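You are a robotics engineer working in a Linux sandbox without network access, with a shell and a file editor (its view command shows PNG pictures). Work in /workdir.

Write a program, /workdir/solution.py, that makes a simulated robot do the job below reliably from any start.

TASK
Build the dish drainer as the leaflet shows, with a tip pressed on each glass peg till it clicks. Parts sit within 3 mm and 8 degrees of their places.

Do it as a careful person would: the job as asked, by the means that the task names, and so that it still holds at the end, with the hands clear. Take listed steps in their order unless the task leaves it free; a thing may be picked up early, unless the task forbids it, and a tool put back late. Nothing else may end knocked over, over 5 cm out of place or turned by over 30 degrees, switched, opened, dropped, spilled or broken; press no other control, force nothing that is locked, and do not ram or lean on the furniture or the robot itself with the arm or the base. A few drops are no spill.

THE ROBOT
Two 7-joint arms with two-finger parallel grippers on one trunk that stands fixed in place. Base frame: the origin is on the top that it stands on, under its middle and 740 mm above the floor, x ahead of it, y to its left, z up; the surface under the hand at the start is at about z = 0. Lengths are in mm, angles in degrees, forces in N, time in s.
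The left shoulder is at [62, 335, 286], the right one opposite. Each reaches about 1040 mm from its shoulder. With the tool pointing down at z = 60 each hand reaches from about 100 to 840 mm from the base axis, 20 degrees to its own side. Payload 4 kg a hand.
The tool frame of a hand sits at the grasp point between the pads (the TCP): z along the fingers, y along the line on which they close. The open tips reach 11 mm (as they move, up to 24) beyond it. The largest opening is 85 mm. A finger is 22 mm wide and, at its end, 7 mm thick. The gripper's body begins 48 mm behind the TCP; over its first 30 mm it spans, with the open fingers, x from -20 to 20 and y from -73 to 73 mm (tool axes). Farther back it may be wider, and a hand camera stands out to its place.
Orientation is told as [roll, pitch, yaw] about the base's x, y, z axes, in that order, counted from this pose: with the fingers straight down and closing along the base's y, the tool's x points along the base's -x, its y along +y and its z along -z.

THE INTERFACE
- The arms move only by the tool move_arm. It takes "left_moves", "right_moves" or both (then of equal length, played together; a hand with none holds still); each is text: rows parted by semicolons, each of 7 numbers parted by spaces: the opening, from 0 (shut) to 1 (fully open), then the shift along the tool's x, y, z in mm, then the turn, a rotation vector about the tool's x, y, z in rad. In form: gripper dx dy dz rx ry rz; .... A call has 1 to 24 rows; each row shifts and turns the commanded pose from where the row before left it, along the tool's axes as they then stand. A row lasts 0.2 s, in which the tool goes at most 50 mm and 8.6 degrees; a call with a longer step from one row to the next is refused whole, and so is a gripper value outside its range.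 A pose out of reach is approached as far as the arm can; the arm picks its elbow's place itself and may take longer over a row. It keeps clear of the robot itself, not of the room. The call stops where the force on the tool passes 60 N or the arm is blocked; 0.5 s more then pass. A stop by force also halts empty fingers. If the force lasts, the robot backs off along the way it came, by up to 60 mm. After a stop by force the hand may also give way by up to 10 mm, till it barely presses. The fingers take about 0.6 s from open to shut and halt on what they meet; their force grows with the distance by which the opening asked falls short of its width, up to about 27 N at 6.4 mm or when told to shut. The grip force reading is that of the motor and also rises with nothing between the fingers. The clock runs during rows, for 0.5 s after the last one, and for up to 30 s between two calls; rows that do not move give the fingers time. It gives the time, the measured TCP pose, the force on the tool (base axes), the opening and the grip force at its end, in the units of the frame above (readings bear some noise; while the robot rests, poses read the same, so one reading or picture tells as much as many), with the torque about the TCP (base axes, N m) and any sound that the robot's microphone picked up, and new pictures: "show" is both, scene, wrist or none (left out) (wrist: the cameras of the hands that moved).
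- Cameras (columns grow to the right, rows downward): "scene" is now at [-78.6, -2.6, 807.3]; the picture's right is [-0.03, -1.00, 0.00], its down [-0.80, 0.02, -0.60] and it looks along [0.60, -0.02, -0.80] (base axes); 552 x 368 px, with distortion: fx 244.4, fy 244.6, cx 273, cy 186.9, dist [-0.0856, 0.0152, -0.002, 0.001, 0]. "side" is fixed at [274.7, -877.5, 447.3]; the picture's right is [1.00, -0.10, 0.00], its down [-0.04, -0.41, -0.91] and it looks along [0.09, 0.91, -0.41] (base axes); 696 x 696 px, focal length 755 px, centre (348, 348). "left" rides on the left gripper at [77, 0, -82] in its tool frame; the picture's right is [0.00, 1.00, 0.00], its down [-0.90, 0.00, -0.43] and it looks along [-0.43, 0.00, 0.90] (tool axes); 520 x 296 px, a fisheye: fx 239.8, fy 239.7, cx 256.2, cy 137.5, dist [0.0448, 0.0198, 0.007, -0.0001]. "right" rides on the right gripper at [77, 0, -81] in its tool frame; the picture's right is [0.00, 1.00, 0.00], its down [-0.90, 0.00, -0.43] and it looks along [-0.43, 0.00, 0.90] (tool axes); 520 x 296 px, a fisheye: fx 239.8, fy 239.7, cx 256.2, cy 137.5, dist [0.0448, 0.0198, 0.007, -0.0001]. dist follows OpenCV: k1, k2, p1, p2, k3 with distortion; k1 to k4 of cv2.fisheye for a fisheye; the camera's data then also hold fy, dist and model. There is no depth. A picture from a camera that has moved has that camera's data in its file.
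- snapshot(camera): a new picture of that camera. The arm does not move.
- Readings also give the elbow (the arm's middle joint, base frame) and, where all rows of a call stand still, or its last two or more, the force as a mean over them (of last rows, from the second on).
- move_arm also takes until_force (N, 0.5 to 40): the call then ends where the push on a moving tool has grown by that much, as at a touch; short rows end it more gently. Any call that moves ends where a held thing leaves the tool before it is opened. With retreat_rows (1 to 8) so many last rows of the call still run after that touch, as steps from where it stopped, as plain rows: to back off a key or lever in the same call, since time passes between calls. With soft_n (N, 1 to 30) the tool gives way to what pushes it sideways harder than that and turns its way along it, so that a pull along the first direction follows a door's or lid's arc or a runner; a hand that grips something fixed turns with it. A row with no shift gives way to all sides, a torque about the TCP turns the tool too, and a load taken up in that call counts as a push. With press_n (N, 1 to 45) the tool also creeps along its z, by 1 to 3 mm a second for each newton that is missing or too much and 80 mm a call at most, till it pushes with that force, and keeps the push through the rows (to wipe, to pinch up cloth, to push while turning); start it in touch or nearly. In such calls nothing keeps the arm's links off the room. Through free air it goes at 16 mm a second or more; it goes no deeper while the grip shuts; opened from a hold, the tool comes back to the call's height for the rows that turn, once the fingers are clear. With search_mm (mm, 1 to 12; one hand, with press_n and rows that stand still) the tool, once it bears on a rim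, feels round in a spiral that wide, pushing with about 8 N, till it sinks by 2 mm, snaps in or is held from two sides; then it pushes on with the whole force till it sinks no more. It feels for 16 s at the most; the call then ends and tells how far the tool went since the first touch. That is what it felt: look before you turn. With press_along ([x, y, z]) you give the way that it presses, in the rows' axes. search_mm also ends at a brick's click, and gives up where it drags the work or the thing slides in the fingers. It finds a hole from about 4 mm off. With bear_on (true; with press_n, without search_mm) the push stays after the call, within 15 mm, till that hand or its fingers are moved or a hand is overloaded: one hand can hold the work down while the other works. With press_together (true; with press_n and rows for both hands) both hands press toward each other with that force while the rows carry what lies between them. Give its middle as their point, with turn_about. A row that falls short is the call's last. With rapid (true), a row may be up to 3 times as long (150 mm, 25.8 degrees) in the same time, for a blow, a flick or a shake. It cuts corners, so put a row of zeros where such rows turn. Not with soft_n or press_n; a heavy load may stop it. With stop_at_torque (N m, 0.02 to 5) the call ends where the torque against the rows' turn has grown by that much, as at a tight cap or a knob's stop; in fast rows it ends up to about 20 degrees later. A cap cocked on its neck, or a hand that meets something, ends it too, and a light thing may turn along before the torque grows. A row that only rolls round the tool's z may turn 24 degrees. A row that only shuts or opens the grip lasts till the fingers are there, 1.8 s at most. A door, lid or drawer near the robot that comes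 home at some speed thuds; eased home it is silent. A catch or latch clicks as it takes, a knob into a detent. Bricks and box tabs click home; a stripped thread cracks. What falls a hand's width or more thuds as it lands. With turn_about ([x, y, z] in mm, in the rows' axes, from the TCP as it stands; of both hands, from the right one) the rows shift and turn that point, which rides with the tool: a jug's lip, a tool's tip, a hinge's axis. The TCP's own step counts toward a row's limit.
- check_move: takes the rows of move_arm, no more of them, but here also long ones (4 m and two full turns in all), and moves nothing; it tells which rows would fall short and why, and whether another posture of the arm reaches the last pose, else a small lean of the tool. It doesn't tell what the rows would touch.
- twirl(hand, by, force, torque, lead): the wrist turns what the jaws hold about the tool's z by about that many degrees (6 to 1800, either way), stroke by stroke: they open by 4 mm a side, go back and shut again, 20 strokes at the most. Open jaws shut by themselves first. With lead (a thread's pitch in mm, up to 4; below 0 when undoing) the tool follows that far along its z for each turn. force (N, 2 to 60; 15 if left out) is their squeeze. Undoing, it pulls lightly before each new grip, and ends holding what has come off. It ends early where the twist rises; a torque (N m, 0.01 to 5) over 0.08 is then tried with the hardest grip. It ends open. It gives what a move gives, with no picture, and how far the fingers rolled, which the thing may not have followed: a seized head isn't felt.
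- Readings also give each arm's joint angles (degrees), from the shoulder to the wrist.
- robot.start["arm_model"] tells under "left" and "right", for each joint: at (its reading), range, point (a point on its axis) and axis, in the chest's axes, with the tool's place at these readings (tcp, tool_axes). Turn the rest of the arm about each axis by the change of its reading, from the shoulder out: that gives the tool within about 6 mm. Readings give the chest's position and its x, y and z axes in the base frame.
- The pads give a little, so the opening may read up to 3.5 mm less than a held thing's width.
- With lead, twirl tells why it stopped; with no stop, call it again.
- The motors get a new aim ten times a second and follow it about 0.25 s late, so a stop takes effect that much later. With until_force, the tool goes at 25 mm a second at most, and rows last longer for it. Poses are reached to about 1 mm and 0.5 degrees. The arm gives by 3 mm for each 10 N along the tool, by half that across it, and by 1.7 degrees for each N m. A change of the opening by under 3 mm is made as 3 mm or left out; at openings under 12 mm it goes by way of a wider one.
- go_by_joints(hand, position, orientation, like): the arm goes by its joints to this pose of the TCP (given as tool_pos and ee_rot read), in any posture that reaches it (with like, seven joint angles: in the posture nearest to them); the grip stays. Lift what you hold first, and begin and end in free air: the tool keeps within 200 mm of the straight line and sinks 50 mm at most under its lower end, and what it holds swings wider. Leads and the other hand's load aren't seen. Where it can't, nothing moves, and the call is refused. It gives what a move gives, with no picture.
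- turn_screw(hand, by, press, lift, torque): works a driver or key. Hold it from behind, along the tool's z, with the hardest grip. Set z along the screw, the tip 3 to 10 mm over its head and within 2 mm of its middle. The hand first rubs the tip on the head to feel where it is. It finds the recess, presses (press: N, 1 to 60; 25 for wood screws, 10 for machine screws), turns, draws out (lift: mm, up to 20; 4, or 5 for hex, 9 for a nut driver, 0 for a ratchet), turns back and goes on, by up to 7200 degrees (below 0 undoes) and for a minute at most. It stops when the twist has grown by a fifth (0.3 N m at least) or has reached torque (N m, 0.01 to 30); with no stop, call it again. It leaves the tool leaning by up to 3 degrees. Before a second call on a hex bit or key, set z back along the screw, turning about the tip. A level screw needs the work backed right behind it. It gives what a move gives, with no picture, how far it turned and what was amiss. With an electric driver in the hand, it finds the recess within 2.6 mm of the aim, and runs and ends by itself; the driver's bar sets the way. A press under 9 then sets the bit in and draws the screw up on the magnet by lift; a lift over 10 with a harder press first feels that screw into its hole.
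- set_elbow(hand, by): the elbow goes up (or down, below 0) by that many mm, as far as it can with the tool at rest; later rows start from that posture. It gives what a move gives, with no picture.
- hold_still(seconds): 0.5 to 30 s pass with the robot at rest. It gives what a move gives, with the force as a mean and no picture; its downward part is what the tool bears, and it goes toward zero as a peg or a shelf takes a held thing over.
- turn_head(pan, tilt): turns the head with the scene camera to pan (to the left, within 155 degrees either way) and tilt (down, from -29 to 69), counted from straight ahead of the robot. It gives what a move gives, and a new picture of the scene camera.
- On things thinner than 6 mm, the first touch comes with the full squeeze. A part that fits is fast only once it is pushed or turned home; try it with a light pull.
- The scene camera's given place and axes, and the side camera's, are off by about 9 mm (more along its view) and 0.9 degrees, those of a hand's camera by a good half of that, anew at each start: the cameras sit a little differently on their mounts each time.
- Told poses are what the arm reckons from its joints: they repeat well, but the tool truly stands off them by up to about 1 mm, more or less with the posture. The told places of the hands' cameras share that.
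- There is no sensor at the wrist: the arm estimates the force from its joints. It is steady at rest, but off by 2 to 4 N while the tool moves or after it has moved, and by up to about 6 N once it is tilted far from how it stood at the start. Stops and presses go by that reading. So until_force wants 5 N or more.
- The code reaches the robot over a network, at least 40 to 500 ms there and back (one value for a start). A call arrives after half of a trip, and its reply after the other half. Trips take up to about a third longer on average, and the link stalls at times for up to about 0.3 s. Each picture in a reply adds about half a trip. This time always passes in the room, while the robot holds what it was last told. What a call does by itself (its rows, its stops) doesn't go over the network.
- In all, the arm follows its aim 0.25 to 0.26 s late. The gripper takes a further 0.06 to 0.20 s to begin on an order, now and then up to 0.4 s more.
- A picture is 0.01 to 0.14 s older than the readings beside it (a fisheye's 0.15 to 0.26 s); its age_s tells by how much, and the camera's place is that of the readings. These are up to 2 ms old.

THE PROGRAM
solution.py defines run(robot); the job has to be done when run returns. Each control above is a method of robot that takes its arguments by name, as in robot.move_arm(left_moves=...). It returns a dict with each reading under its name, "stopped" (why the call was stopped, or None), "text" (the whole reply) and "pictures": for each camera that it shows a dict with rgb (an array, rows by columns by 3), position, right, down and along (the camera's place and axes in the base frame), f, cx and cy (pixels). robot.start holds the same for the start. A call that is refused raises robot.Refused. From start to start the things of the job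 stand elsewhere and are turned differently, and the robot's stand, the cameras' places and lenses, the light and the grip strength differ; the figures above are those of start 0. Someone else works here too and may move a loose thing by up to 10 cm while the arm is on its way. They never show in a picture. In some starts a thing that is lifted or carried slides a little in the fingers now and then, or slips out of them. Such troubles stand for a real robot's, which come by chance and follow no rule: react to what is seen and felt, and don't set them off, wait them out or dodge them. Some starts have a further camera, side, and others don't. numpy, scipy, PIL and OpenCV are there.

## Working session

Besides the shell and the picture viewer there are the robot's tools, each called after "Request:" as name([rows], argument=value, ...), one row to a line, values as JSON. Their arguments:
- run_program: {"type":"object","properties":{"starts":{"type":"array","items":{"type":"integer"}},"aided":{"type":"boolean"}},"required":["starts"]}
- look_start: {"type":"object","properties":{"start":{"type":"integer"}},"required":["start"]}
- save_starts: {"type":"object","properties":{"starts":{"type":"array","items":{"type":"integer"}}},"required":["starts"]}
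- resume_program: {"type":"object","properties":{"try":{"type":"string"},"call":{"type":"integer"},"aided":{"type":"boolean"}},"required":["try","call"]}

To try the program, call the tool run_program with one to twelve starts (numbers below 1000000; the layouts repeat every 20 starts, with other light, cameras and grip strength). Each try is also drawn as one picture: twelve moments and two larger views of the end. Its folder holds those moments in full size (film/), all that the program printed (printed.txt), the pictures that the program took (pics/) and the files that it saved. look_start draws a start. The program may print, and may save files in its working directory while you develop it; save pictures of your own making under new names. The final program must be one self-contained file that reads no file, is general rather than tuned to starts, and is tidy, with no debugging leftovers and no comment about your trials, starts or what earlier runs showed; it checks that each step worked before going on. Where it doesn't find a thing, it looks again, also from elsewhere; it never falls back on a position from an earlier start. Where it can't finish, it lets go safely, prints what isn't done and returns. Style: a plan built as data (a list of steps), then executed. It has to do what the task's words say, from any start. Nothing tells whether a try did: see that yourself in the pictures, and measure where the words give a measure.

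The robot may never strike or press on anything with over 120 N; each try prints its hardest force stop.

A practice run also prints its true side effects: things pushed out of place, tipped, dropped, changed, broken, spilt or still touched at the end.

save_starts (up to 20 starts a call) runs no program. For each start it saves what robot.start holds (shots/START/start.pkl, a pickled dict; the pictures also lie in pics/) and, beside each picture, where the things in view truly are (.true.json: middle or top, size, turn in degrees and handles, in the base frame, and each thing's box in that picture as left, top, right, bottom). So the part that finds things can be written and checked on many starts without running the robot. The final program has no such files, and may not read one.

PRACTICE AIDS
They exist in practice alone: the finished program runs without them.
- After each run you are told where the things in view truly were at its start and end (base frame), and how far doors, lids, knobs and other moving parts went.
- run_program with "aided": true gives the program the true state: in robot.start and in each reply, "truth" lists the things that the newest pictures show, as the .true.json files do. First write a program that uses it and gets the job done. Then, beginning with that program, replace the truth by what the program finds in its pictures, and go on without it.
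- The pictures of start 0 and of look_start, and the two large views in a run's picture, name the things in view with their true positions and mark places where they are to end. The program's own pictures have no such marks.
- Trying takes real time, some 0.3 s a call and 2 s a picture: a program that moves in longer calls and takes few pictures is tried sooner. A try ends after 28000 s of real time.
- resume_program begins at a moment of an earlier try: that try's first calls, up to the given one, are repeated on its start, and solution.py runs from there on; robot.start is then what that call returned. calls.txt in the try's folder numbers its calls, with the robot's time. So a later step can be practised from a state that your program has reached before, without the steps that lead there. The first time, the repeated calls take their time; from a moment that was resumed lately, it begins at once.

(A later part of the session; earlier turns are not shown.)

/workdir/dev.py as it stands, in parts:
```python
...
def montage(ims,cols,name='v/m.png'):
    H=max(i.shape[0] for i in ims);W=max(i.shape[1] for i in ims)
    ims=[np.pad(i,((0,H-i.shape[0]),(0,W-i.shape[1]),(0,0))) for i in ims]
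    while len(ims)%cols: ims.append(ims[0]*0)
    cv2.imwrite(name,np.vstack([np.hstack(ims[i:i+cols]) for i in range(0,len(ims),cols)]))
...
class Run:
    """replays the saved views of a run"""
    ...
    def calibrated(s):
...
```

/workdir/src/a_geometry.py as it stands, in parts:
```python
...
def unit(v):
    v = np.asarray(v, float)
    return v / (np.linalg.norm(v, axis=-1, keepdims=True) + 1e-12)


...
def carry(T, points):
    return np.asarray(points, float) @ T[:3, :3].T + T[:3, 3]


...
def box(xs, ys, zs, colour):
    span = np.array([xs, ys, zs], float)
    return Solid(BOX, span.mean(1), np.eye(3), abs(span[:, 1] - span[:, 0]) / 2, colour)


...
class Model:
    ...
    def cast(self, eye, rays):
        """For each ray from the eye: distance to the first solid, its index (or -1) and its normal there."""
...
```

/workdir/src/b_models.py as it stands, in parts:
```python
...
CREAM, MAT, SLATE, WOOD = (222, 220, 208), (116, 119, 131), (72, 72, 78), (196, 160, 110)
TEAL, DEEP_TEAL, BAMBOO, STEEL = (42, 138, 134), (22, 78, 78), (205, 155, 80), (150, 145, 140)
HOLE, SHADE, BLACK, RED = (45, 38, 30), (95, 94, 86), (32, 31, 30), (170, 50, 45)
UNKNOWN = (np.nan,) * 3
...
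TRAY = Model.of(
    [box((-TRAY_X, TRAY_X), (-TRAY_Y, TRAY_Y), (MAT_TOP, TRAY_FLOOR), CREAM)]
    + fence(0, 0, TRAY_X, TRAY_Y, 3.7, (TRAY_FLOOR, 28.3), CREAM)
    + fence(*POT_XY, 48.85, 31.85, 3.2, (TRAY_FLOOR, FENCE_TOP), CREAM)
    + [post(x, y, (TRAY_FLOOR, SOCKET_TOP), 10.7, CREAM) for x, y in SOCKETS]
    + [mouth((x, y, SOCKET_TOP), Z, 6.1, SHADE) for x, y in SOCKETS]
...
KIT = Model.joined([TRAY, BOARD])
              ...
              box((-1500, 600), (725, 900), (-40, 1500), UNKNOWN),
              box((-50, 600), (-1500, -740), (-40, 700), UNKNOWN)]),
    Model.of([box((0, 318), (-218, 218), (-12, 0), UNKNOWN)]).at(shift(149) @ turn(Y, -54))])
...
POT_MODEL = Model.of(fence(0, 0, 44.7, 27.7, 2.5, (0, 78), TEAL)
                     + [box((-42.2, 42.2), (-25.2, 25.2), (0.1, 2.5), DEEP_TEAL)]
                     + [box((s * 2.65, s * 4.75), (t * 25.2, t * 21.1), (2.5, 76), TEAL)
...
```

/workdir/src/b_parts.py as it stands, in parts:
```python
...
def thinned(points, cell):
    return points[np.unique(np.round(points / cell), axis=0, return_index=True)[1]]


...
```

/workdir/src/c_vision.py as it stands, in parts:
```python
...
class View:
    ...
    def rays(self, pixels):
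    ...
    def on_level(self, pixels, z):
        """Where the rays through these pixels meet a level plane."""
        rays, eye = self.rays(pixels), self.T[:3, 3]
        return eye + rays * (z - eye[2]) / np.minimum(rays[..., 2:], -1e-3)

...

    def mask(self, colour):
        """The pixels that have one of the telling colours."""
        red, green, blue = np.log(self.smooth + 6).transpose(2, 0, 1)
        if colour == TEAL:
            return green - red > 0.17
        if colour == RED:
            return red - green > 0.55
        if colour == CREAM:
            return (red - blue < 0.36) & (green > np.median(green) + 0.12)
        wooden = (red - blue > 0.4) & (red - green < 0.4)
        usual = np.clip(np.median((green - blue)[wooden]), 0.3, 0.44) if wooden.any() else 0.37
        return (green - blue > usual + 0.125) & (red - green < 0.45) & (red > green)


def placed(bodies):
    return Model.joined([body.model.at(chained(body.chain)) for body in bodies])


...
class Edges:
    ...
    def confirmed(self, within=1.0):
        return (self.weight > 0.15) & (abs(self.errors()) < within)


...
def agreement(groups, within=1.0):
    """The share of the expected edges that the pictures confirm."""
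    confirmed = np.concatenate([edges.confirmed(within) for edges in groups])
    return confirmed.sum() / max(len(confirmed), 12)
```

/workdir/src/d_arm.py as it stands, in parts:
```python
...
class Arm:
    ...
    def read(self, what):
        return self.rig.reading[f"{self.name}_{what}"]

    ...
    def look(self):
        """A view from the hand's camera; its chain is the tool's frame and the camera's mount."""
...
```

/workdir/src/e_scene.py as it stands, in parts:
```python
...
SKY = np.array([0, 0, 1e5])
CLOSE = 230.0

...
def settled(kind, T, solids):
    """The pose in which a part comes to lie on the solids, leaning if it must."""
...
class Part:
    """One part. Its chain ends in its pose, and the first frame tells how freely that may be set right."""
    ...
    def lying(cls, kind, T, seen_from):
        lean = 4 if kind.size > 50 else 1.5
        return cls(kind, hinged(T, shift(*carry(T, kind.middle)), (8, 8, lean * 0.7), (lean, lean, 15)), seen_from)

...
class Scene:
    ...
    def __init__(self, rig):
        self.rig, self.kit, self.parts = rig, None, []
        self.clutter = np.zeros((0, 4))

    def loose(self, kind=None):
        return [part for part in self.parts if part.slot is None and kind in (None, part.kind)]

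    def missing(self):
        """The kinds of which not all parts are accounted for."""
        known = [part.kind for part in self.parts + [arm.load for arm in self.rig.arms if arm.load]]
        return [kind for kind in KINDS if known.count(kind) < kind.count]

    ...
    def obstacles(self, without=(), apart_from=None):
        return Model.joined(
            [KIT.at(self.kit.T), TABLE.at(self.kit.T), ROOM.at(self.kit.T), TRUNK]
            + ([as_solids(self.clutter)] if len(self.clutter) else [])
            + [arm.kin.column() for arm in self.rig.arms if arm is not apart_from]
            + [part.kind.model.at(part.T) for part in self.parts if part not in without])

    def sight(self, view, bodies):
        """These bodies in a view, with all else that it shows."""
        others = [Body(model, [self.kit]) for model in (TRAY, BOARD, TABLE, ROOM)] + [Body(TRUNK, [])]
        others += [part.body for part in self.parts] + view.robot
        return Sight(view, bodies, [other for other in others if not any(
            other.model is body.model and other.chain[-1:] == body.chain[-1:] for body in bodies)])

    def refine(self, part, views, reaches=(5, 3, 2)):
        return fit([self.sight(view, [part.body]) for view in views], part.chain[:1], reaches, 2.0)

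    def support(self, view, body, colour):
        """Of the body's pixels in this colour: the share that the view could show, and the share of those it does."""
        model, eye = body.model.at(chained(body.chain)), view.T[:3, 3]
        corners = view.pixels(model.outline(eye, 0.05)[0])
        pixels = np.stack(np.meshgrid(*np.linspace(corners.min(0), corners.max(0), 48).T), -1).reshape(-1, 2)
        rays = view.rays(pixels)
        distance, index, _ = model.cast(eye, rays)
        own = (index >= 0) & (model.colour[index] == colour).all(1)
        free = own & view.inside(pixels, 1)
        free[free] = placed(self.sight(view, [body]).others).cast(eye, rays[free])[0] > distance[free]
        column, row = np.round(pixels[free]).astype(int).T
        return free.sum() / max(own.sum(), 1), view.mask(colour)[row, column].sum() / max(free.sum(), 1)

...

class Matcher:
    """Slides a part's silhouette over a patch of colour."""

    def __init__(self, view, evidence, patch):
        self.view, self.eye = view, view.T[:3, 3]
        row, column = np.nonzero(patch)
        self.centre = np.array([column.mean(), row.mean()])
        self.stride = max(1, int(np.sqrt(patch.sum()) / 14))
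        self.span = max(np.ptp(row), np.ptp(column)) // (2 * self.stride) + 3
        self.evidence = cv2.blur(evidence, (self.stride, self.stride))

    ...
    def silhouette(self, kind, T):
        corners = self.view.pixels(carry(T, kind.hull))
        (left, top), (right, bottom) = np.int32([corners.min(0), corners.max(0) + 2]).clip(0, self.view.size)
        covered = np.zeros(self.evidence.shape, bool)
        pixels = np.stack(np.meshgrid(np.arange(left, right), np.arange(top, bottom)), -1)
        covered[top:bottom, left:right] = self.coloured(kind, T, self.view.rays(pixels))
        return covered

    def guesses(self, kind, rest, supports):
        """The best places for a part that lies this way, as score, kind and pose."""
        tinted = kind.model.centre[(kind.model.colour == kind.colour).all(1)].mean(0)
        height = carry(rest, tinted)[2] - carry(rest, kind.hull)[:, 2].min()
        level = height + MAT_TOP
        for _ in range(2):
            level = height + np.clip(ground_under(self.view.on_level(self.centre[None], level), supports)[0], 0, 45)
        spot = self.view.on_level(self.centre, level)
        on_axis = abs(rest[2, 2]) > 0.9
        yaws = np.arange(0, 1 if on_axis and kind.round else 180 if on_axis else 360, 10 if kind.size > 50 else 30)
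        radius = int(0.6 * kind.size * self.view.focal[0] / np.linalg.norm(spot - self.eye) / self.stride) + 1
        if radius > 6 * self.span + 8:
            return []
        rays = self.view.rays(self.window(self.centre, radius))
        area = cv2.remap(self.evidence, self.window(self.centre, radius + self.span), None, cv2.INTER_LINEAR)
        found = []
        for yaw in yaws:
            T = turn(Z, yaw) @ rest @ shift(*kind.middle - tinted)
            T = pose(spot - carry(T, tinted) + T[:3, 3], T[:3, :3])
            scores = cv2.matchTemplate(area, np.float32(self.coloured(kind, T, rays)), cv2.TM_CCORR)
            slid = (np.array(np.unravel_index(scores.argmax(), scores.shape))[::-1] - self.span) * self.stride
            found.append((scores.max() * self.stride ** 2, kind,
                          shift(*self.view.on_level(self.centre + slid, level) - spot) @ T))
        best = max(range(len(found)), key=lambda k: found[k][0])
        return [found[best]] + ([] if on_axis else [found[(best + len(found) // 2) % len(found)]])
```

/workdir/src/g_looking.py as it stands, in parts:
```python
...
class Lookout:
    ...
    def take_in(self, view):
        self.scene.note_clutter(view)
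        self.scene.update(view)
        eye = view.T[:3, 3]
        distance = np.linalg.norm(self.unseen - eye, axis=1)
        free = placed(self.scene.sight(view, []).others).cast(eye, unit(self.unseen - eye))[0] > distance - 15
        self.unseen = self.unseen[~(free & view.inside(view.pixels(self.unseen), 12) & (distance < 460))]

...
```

View /workdir/v/m.png

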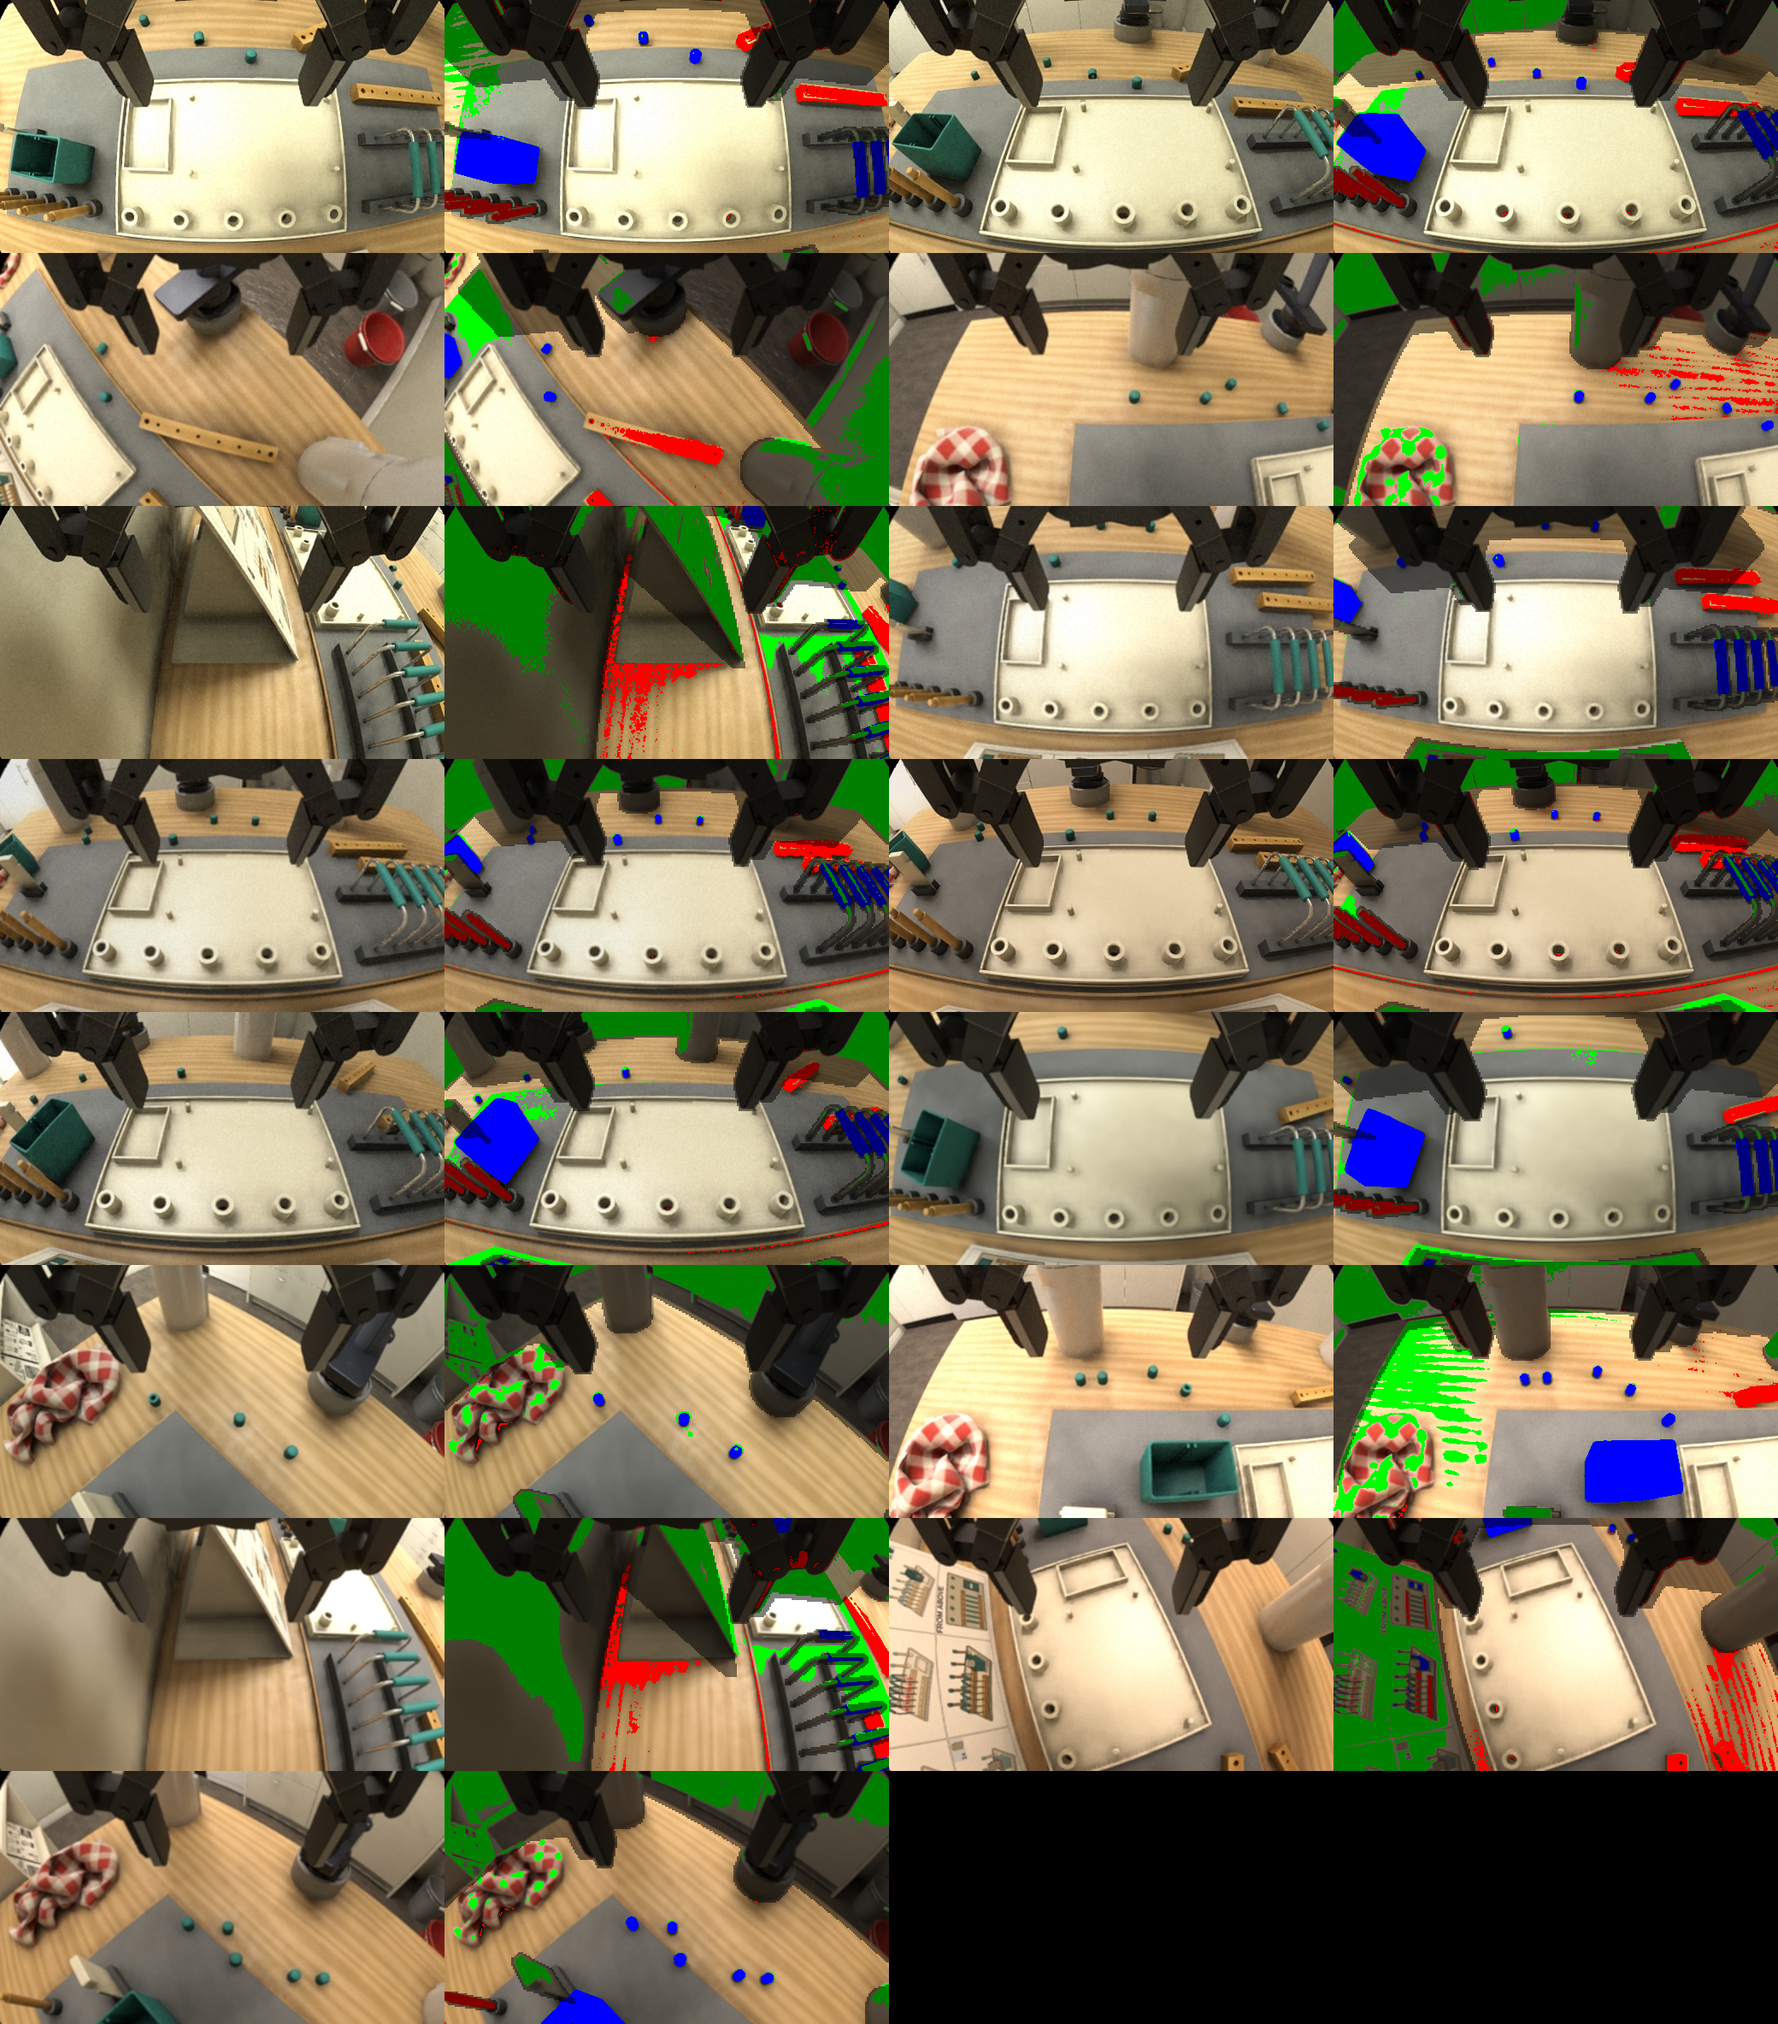

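```bash
cd /workdir; python3 - <<'EOF'
s=open('src/c_vision.py').read()
a=s.index('    def mask(self'); b=s.index('def placed(')
s=s[:a].rstrip()+'\n\n\n'+s[b:]
open('src/c_vision.py','w').write(s)
s=open('src/b_models.py').read()
s=s.replace("+ [box((-42.2, 42.2), (-25.2, 25.2), (0.1, 2.5), DEEP_TEAL)]","+ [box((-42.2, 42.2), (-25.2, 25.2), zs, colour) for zs, colour in (((0, 1), TEAL), ((1, 2.5), DEEP_TEAL))]")
s=s.replace("box((-50, 600), (-1500, -740), (-40, 700), UNKNOWN)]),","box((-50, 600), (-1500, -740), (-40, 700), UNKNOWN),\n              box((325, 400), (-218, 218), (0, 245), UNKNOWN), box((200, 330), (-218, 218), (0, 55), UNKNOWN)]),")
open('src/b_models.py','w').write(s)
s=open('src/e_scene.py').read()
a=s.index('    def support(self'); 
s=s[:a]+'''    def visible(self, view, part):
        """The share of a part that nothing hides from a view."""
        points, eye = carry(part.T, part.kind.hull), view.T[:3, 3]
        distance = placed(self.sight(view, [part.body]).others).cast(eye, unit(points - eye))[0]
        return np.mean(view.inside(view.pixels(points), 1) & (distance > np.linalg.norm(points - eye, axis=1) - 4))

    def confirm(self, part, views, reaches=(5, 3, 2)):
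        """Fits a part to the views if they show it where it is thought to be."""
        before = part.chain[0].T
        edges = self.refine(part, views, reaches)
        if agreement(edges[-1:], 1.2) > PRESENT:
            part.seen_from = min(part.seen_from, np.linalg.norm(part.middle - views[-1].T[:3, 3]))
            return True
        part.chain[0].T = before
        return False

    def update(self, view, study=None):
        """Checks the parts that lie about against a view, and finds missing ones. One may be studied afresh."""
        eye = view.T[:3, 3]
        for part in self.loose():
            distance = np.linalg.norm(part.middle - eye)
            if part.standing or distance > IN_RANGE or self.visible(view, part) < 0.6:
                continue
            before = part.chain[0].T, part.seen_from
            if part is study or not self.confirm(part, [view]):
                self.parts.remove(part)
            elif distance > before[1]:
                part.chain[0].T = before[0]
        if self.missing():
            self.discover(view)

    def discover(self, view):
        """Adds the parts that explain the view's stray patches of colour; notes patches that want a better look."""
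        ground = Ground(view, placed(self.sight(view, []).others))
        self.note_clutter(ground)
        for colour in (TEAL, BAMBOO, CREAM):
            evidence = ground.evidence(colour)
            for _ in range(8 if colour == TEAL else 4):
                kinds = [kind for kind in self.missing() if kind.colour == colour]
                patch, area, spot = ground.largest_patch(evidence) if kinds else (None, 0, None)
                if area < (70 if colour == TEAL else 350):
                    break
                part, covered = self.explain(Matcher(view, evidence, patch), area, kinds)
                evidence[covered] = 0
                if part:
                    self.parts.append(part)
                else:
                    self.hints.append((area * (10 if colour == TEAL else 1), spot))

    def explain(self, matcher, area, kinds):
        """The part that best accounts for a patch, or None, and the pixels that this deals with."""
        view, supports, patch = matcher.view, self.supports(), matcher.patch
        guesses = [guess for kind in kinds if area < 0.8 * kind.size ** 2 + 900
                   for rest in kind.rests for guess in matcher.guesses(kind, rest, supports)]
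        guesses.sort(key=lambda guess: -guess[0])
        tried = []
        for score, kind, T in guesses[:7]:
            if score < max(0.6 * guesses[0][0], 0.25 * matcher.evidence[patch].sum()):
                break
            part = Part.lying(kind, settled(kind, T, supports), np.linalg.norm(T[:3, 3] - view.T[:3, 3]))
            visible = self.visible(view, part)
            if visible < 0.7 and not tried:
                break
            hits = self.refine(part, [view], (6, 4, 2))[0].confirmed()
            covered = matcher.silhouette(kind, part.T)
            inside = matcher.evidence[covered]
            if visible > 0.7 and hits.sum() > PRESENT * max(len(hits), 12) and inside.sum() > 0.3 * abs(inside).sum():
                tried.append((inside.sum(), 2 * hits.sum() - len(hits), part, covered))
        if not tried:
            return None, patch
        most_filled, most_edges = (max(max(entry[k] for entry in tried), 1) for k in (0, 1))
        _, _, part, covered = max(tried, key=lambda entry: 2 * entry[0] / most_filled + entry[1] / most_edges)
        return part, cv2.dilate(np.uint8(covered), np.ones((5, 5))) > 0

    def note_clutter(self, ground):
        """Things that are no part of the kit, told by their red, become obstacles."""
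        row, column = np.nonzero(ground.evidence(RED) > 0)
        if len(row):
            spots = ground.view.on_level(np.column_stack([column, row]), 16)
            self.clutter = np.pad(thinned(np.vstack([self.clutter[:, :3], spots]), 25), ((0, 0), (0, 1)), constant_values=20)


class Ground:
    """The parts of a view that should show the bare tray, board or table, and what else they show."""

    def __init__(self, view, scene):
        self.view = view
        pixels = np.stack(np.meshgrid(*(np.arange(1, n, 3) for n in view.size)), -1)
        distance, index, _ = scene.cast(view.T[:3, 3], view.rays(pixels).reshape(-1, 3))
        self.distance, index = (cv2.resize(np.float32(layer.reshape(pixels.shape[:2])), None, fx=3, fy=3,
                                           interpolation=cv2.INTER_NEAREST)[:view.size[1], :view.size[0]]
                                for layer in (distance, index))
        tray, kit = len(TRAY.kind), len(KIT.kind)
        self.open = self.shrunk((index >= 0) & (index <= kit), 5) & (self.distance < IN_RANGE + 60)
        self.tray, self.rim = (~self.shrunk(~where, 5) for where in ((index >= 0) & (index < tray), index == tray))
        self.mat, self.table = index == tray + 1, ~self.shrunk(index != kit, 5)
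        self.red, self.green, self.blue = np.log(view.smooth + 6).transpose(2, 0, 1)

    @staticmethod
    def shrunk(mask, size):
        return cv2.erode(np.uint8(mask), np.ones((size, size))) > 0

    @staticmethod
    def excess(values, where, usual, spread):
        """By how much the values stand out from those round about on a surface."""
        level = usual
        for limit in (4 * spread, spread):
            weight = np.float32(where & (abs(values - level) < limit))
            total, count = (cv2.blur(cv2.blur(layer, (45, 45)), (45, 45)) for layer in (values * weight, weight))
            level = (total + 0.01 * usual) / (count + 0.01)
        return values - level

    def evidence(self, colour):
        """For each pixel, from -1 to 1, whether it has this colour; 0 where the view cannot tell."""
        yellow = self.green - self.blue
        if colour == TEAL:
            score = (self.green - self.red - 0.17) / 0.1
        elif colour == RED:
            score = (self.red - self.green - 0.6) / 0.1
        else:
            over_wood = self.excess(yellow, self.table & self.open, 0.36, 0.06)
            if colour == BAMBOO:
                score = np.where(self.table, over_wood - 0.075, yellow - 0.33) / 0.04
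                score = np.minimum(score, (self.red - self.green) / 0.05) * ~self.rim
            else:
                usual = np.median(self.green[self.mat]) if self.mat.any() else 5.0
                over_mat = self.excess(self.green, self.mat, usual, 0.12)
                score = np.where(self.table, (-over_wood - 0.14) / 0.04, (over_mat - 0.18) / 0.08)
                score = np.minimum(score, (self.red - self.green + 0.1) / 0.05) * ~self.tray
        return np.float32(score.clip(-1, 1) * self.open)

    def largest_patch(self, evidence):
        """The largest patch that speaks for a colour: its pixels, its area in square mm and its place."""
        solid = cv2.morphologyEx(np.uint8(evidence > 0), cv2.MORPH_OPEN, np.ones((4, 4)))
        count, labels = cv2.connectedComponents(cv2.dilate(solid, np.ones((3, 3))) | cv2.dilate(solid, np.ones((15, 15))) & self.rim)
        labels = labels * solid
        scale = np.where(solid, self.distance / self.view.focal[0], 0)
        areas = np.bincount(labels.ravel(), scale.ravel() ** 2, count)
        if count < 2:
            return None, 0, None
        patch = labels == areas.argmax()
        return patch, areas.max(), self.view.on_level(np.argwhere(patch).mean(0)[::-1], 30)


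'''+s[s.index('class Matcher'):]
s=s.replace('''        self.view, self.eye = view, view.T[:3, 3]
''','''        self.view, self.eye, self.evidence, self.patch = view, view.T[:3, 3], evidence, patch
''').replace("self.evidence = cv2.blur(evidence,","self.coarse = cv2.blur(evidence,").replace("cv2.remap(self.evidence,","cv2.remap(self.coarse,")
s=s.replace("CLOSE = 230.0","CLOSE, IN_RANGE = 230.0, 450.0\nPRESENT = 0.5")
s=s.replace("        self.clutter = np.zeros((0, 4))\n","        self.clutter, self.hints = np.zeros((0, 4)), []\n")
open('src/e_scene.py','w').write(s)
s=open('src/g_looking.py').read()
s=s.replace("        self.scene.note_clutter(view)\n","")
open('src/g_looking.py','w').write(s)
EOF
cat > t7.py <<'EOF'
exec(open('dev.py').read())
ims=[]
for run,idx in(('007_start21',(0,2,8,9,13)),('007_start27',(0,2,6)),('007_start34',(1,4,8)),('007_start36',(9,12)),('007_start23',(3,8))):
    R=Run(run).calibrated()
    for i in idx:
        v=R.view(i,False); im=v.rgb[:,:,::-1].copy(); t=time.time(); g=Ground(v,placed(R.scene.sight(v,[]).others)); t=time.time()-t
        m=im.copy(); m[g.evidence(BAMBOO)>0]=(0,0,255); m[g.evidence(TEAL)>0]=(255,0,0); m[g.evidence(CREAM)>0]=(0,255,0); m[~g.open]//=2
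        ims.append(m[::-1,::-1])
print(t)
montage(ims,3)
EOF
python3 t7.py
```

```text
Traceback (most recent call last):
  File "/workdir/t7.py", line 7, in <module>
    m=im.copy(); m[g.evidence(BAMBOO)>0]=(0,0,255); m[g.evidence(TEAL)>0]=(255,0,0); m[g.evidence(CREAM)>0]=(0,255,0); m[~g.open]//=2
                   ~~~~~~~~~~^^^^^^^^
  File "/workdir/src/e_scene.py", line 248, in evidence
    over_wood = self.excess(yellow, self.table & self.open, 0.36, 0.06)
  File "/workdir/src/e_scene.py", line 235, in excess
    weight = np.float32(where & (abs(values - level) < limit))
                        ~~~~~~^~~~~~~~~~~~~~~~~~~~~~~~~~~~~~~
ValueError: operands could not be broadcast together with shapes (296,519) (296,520) 
```

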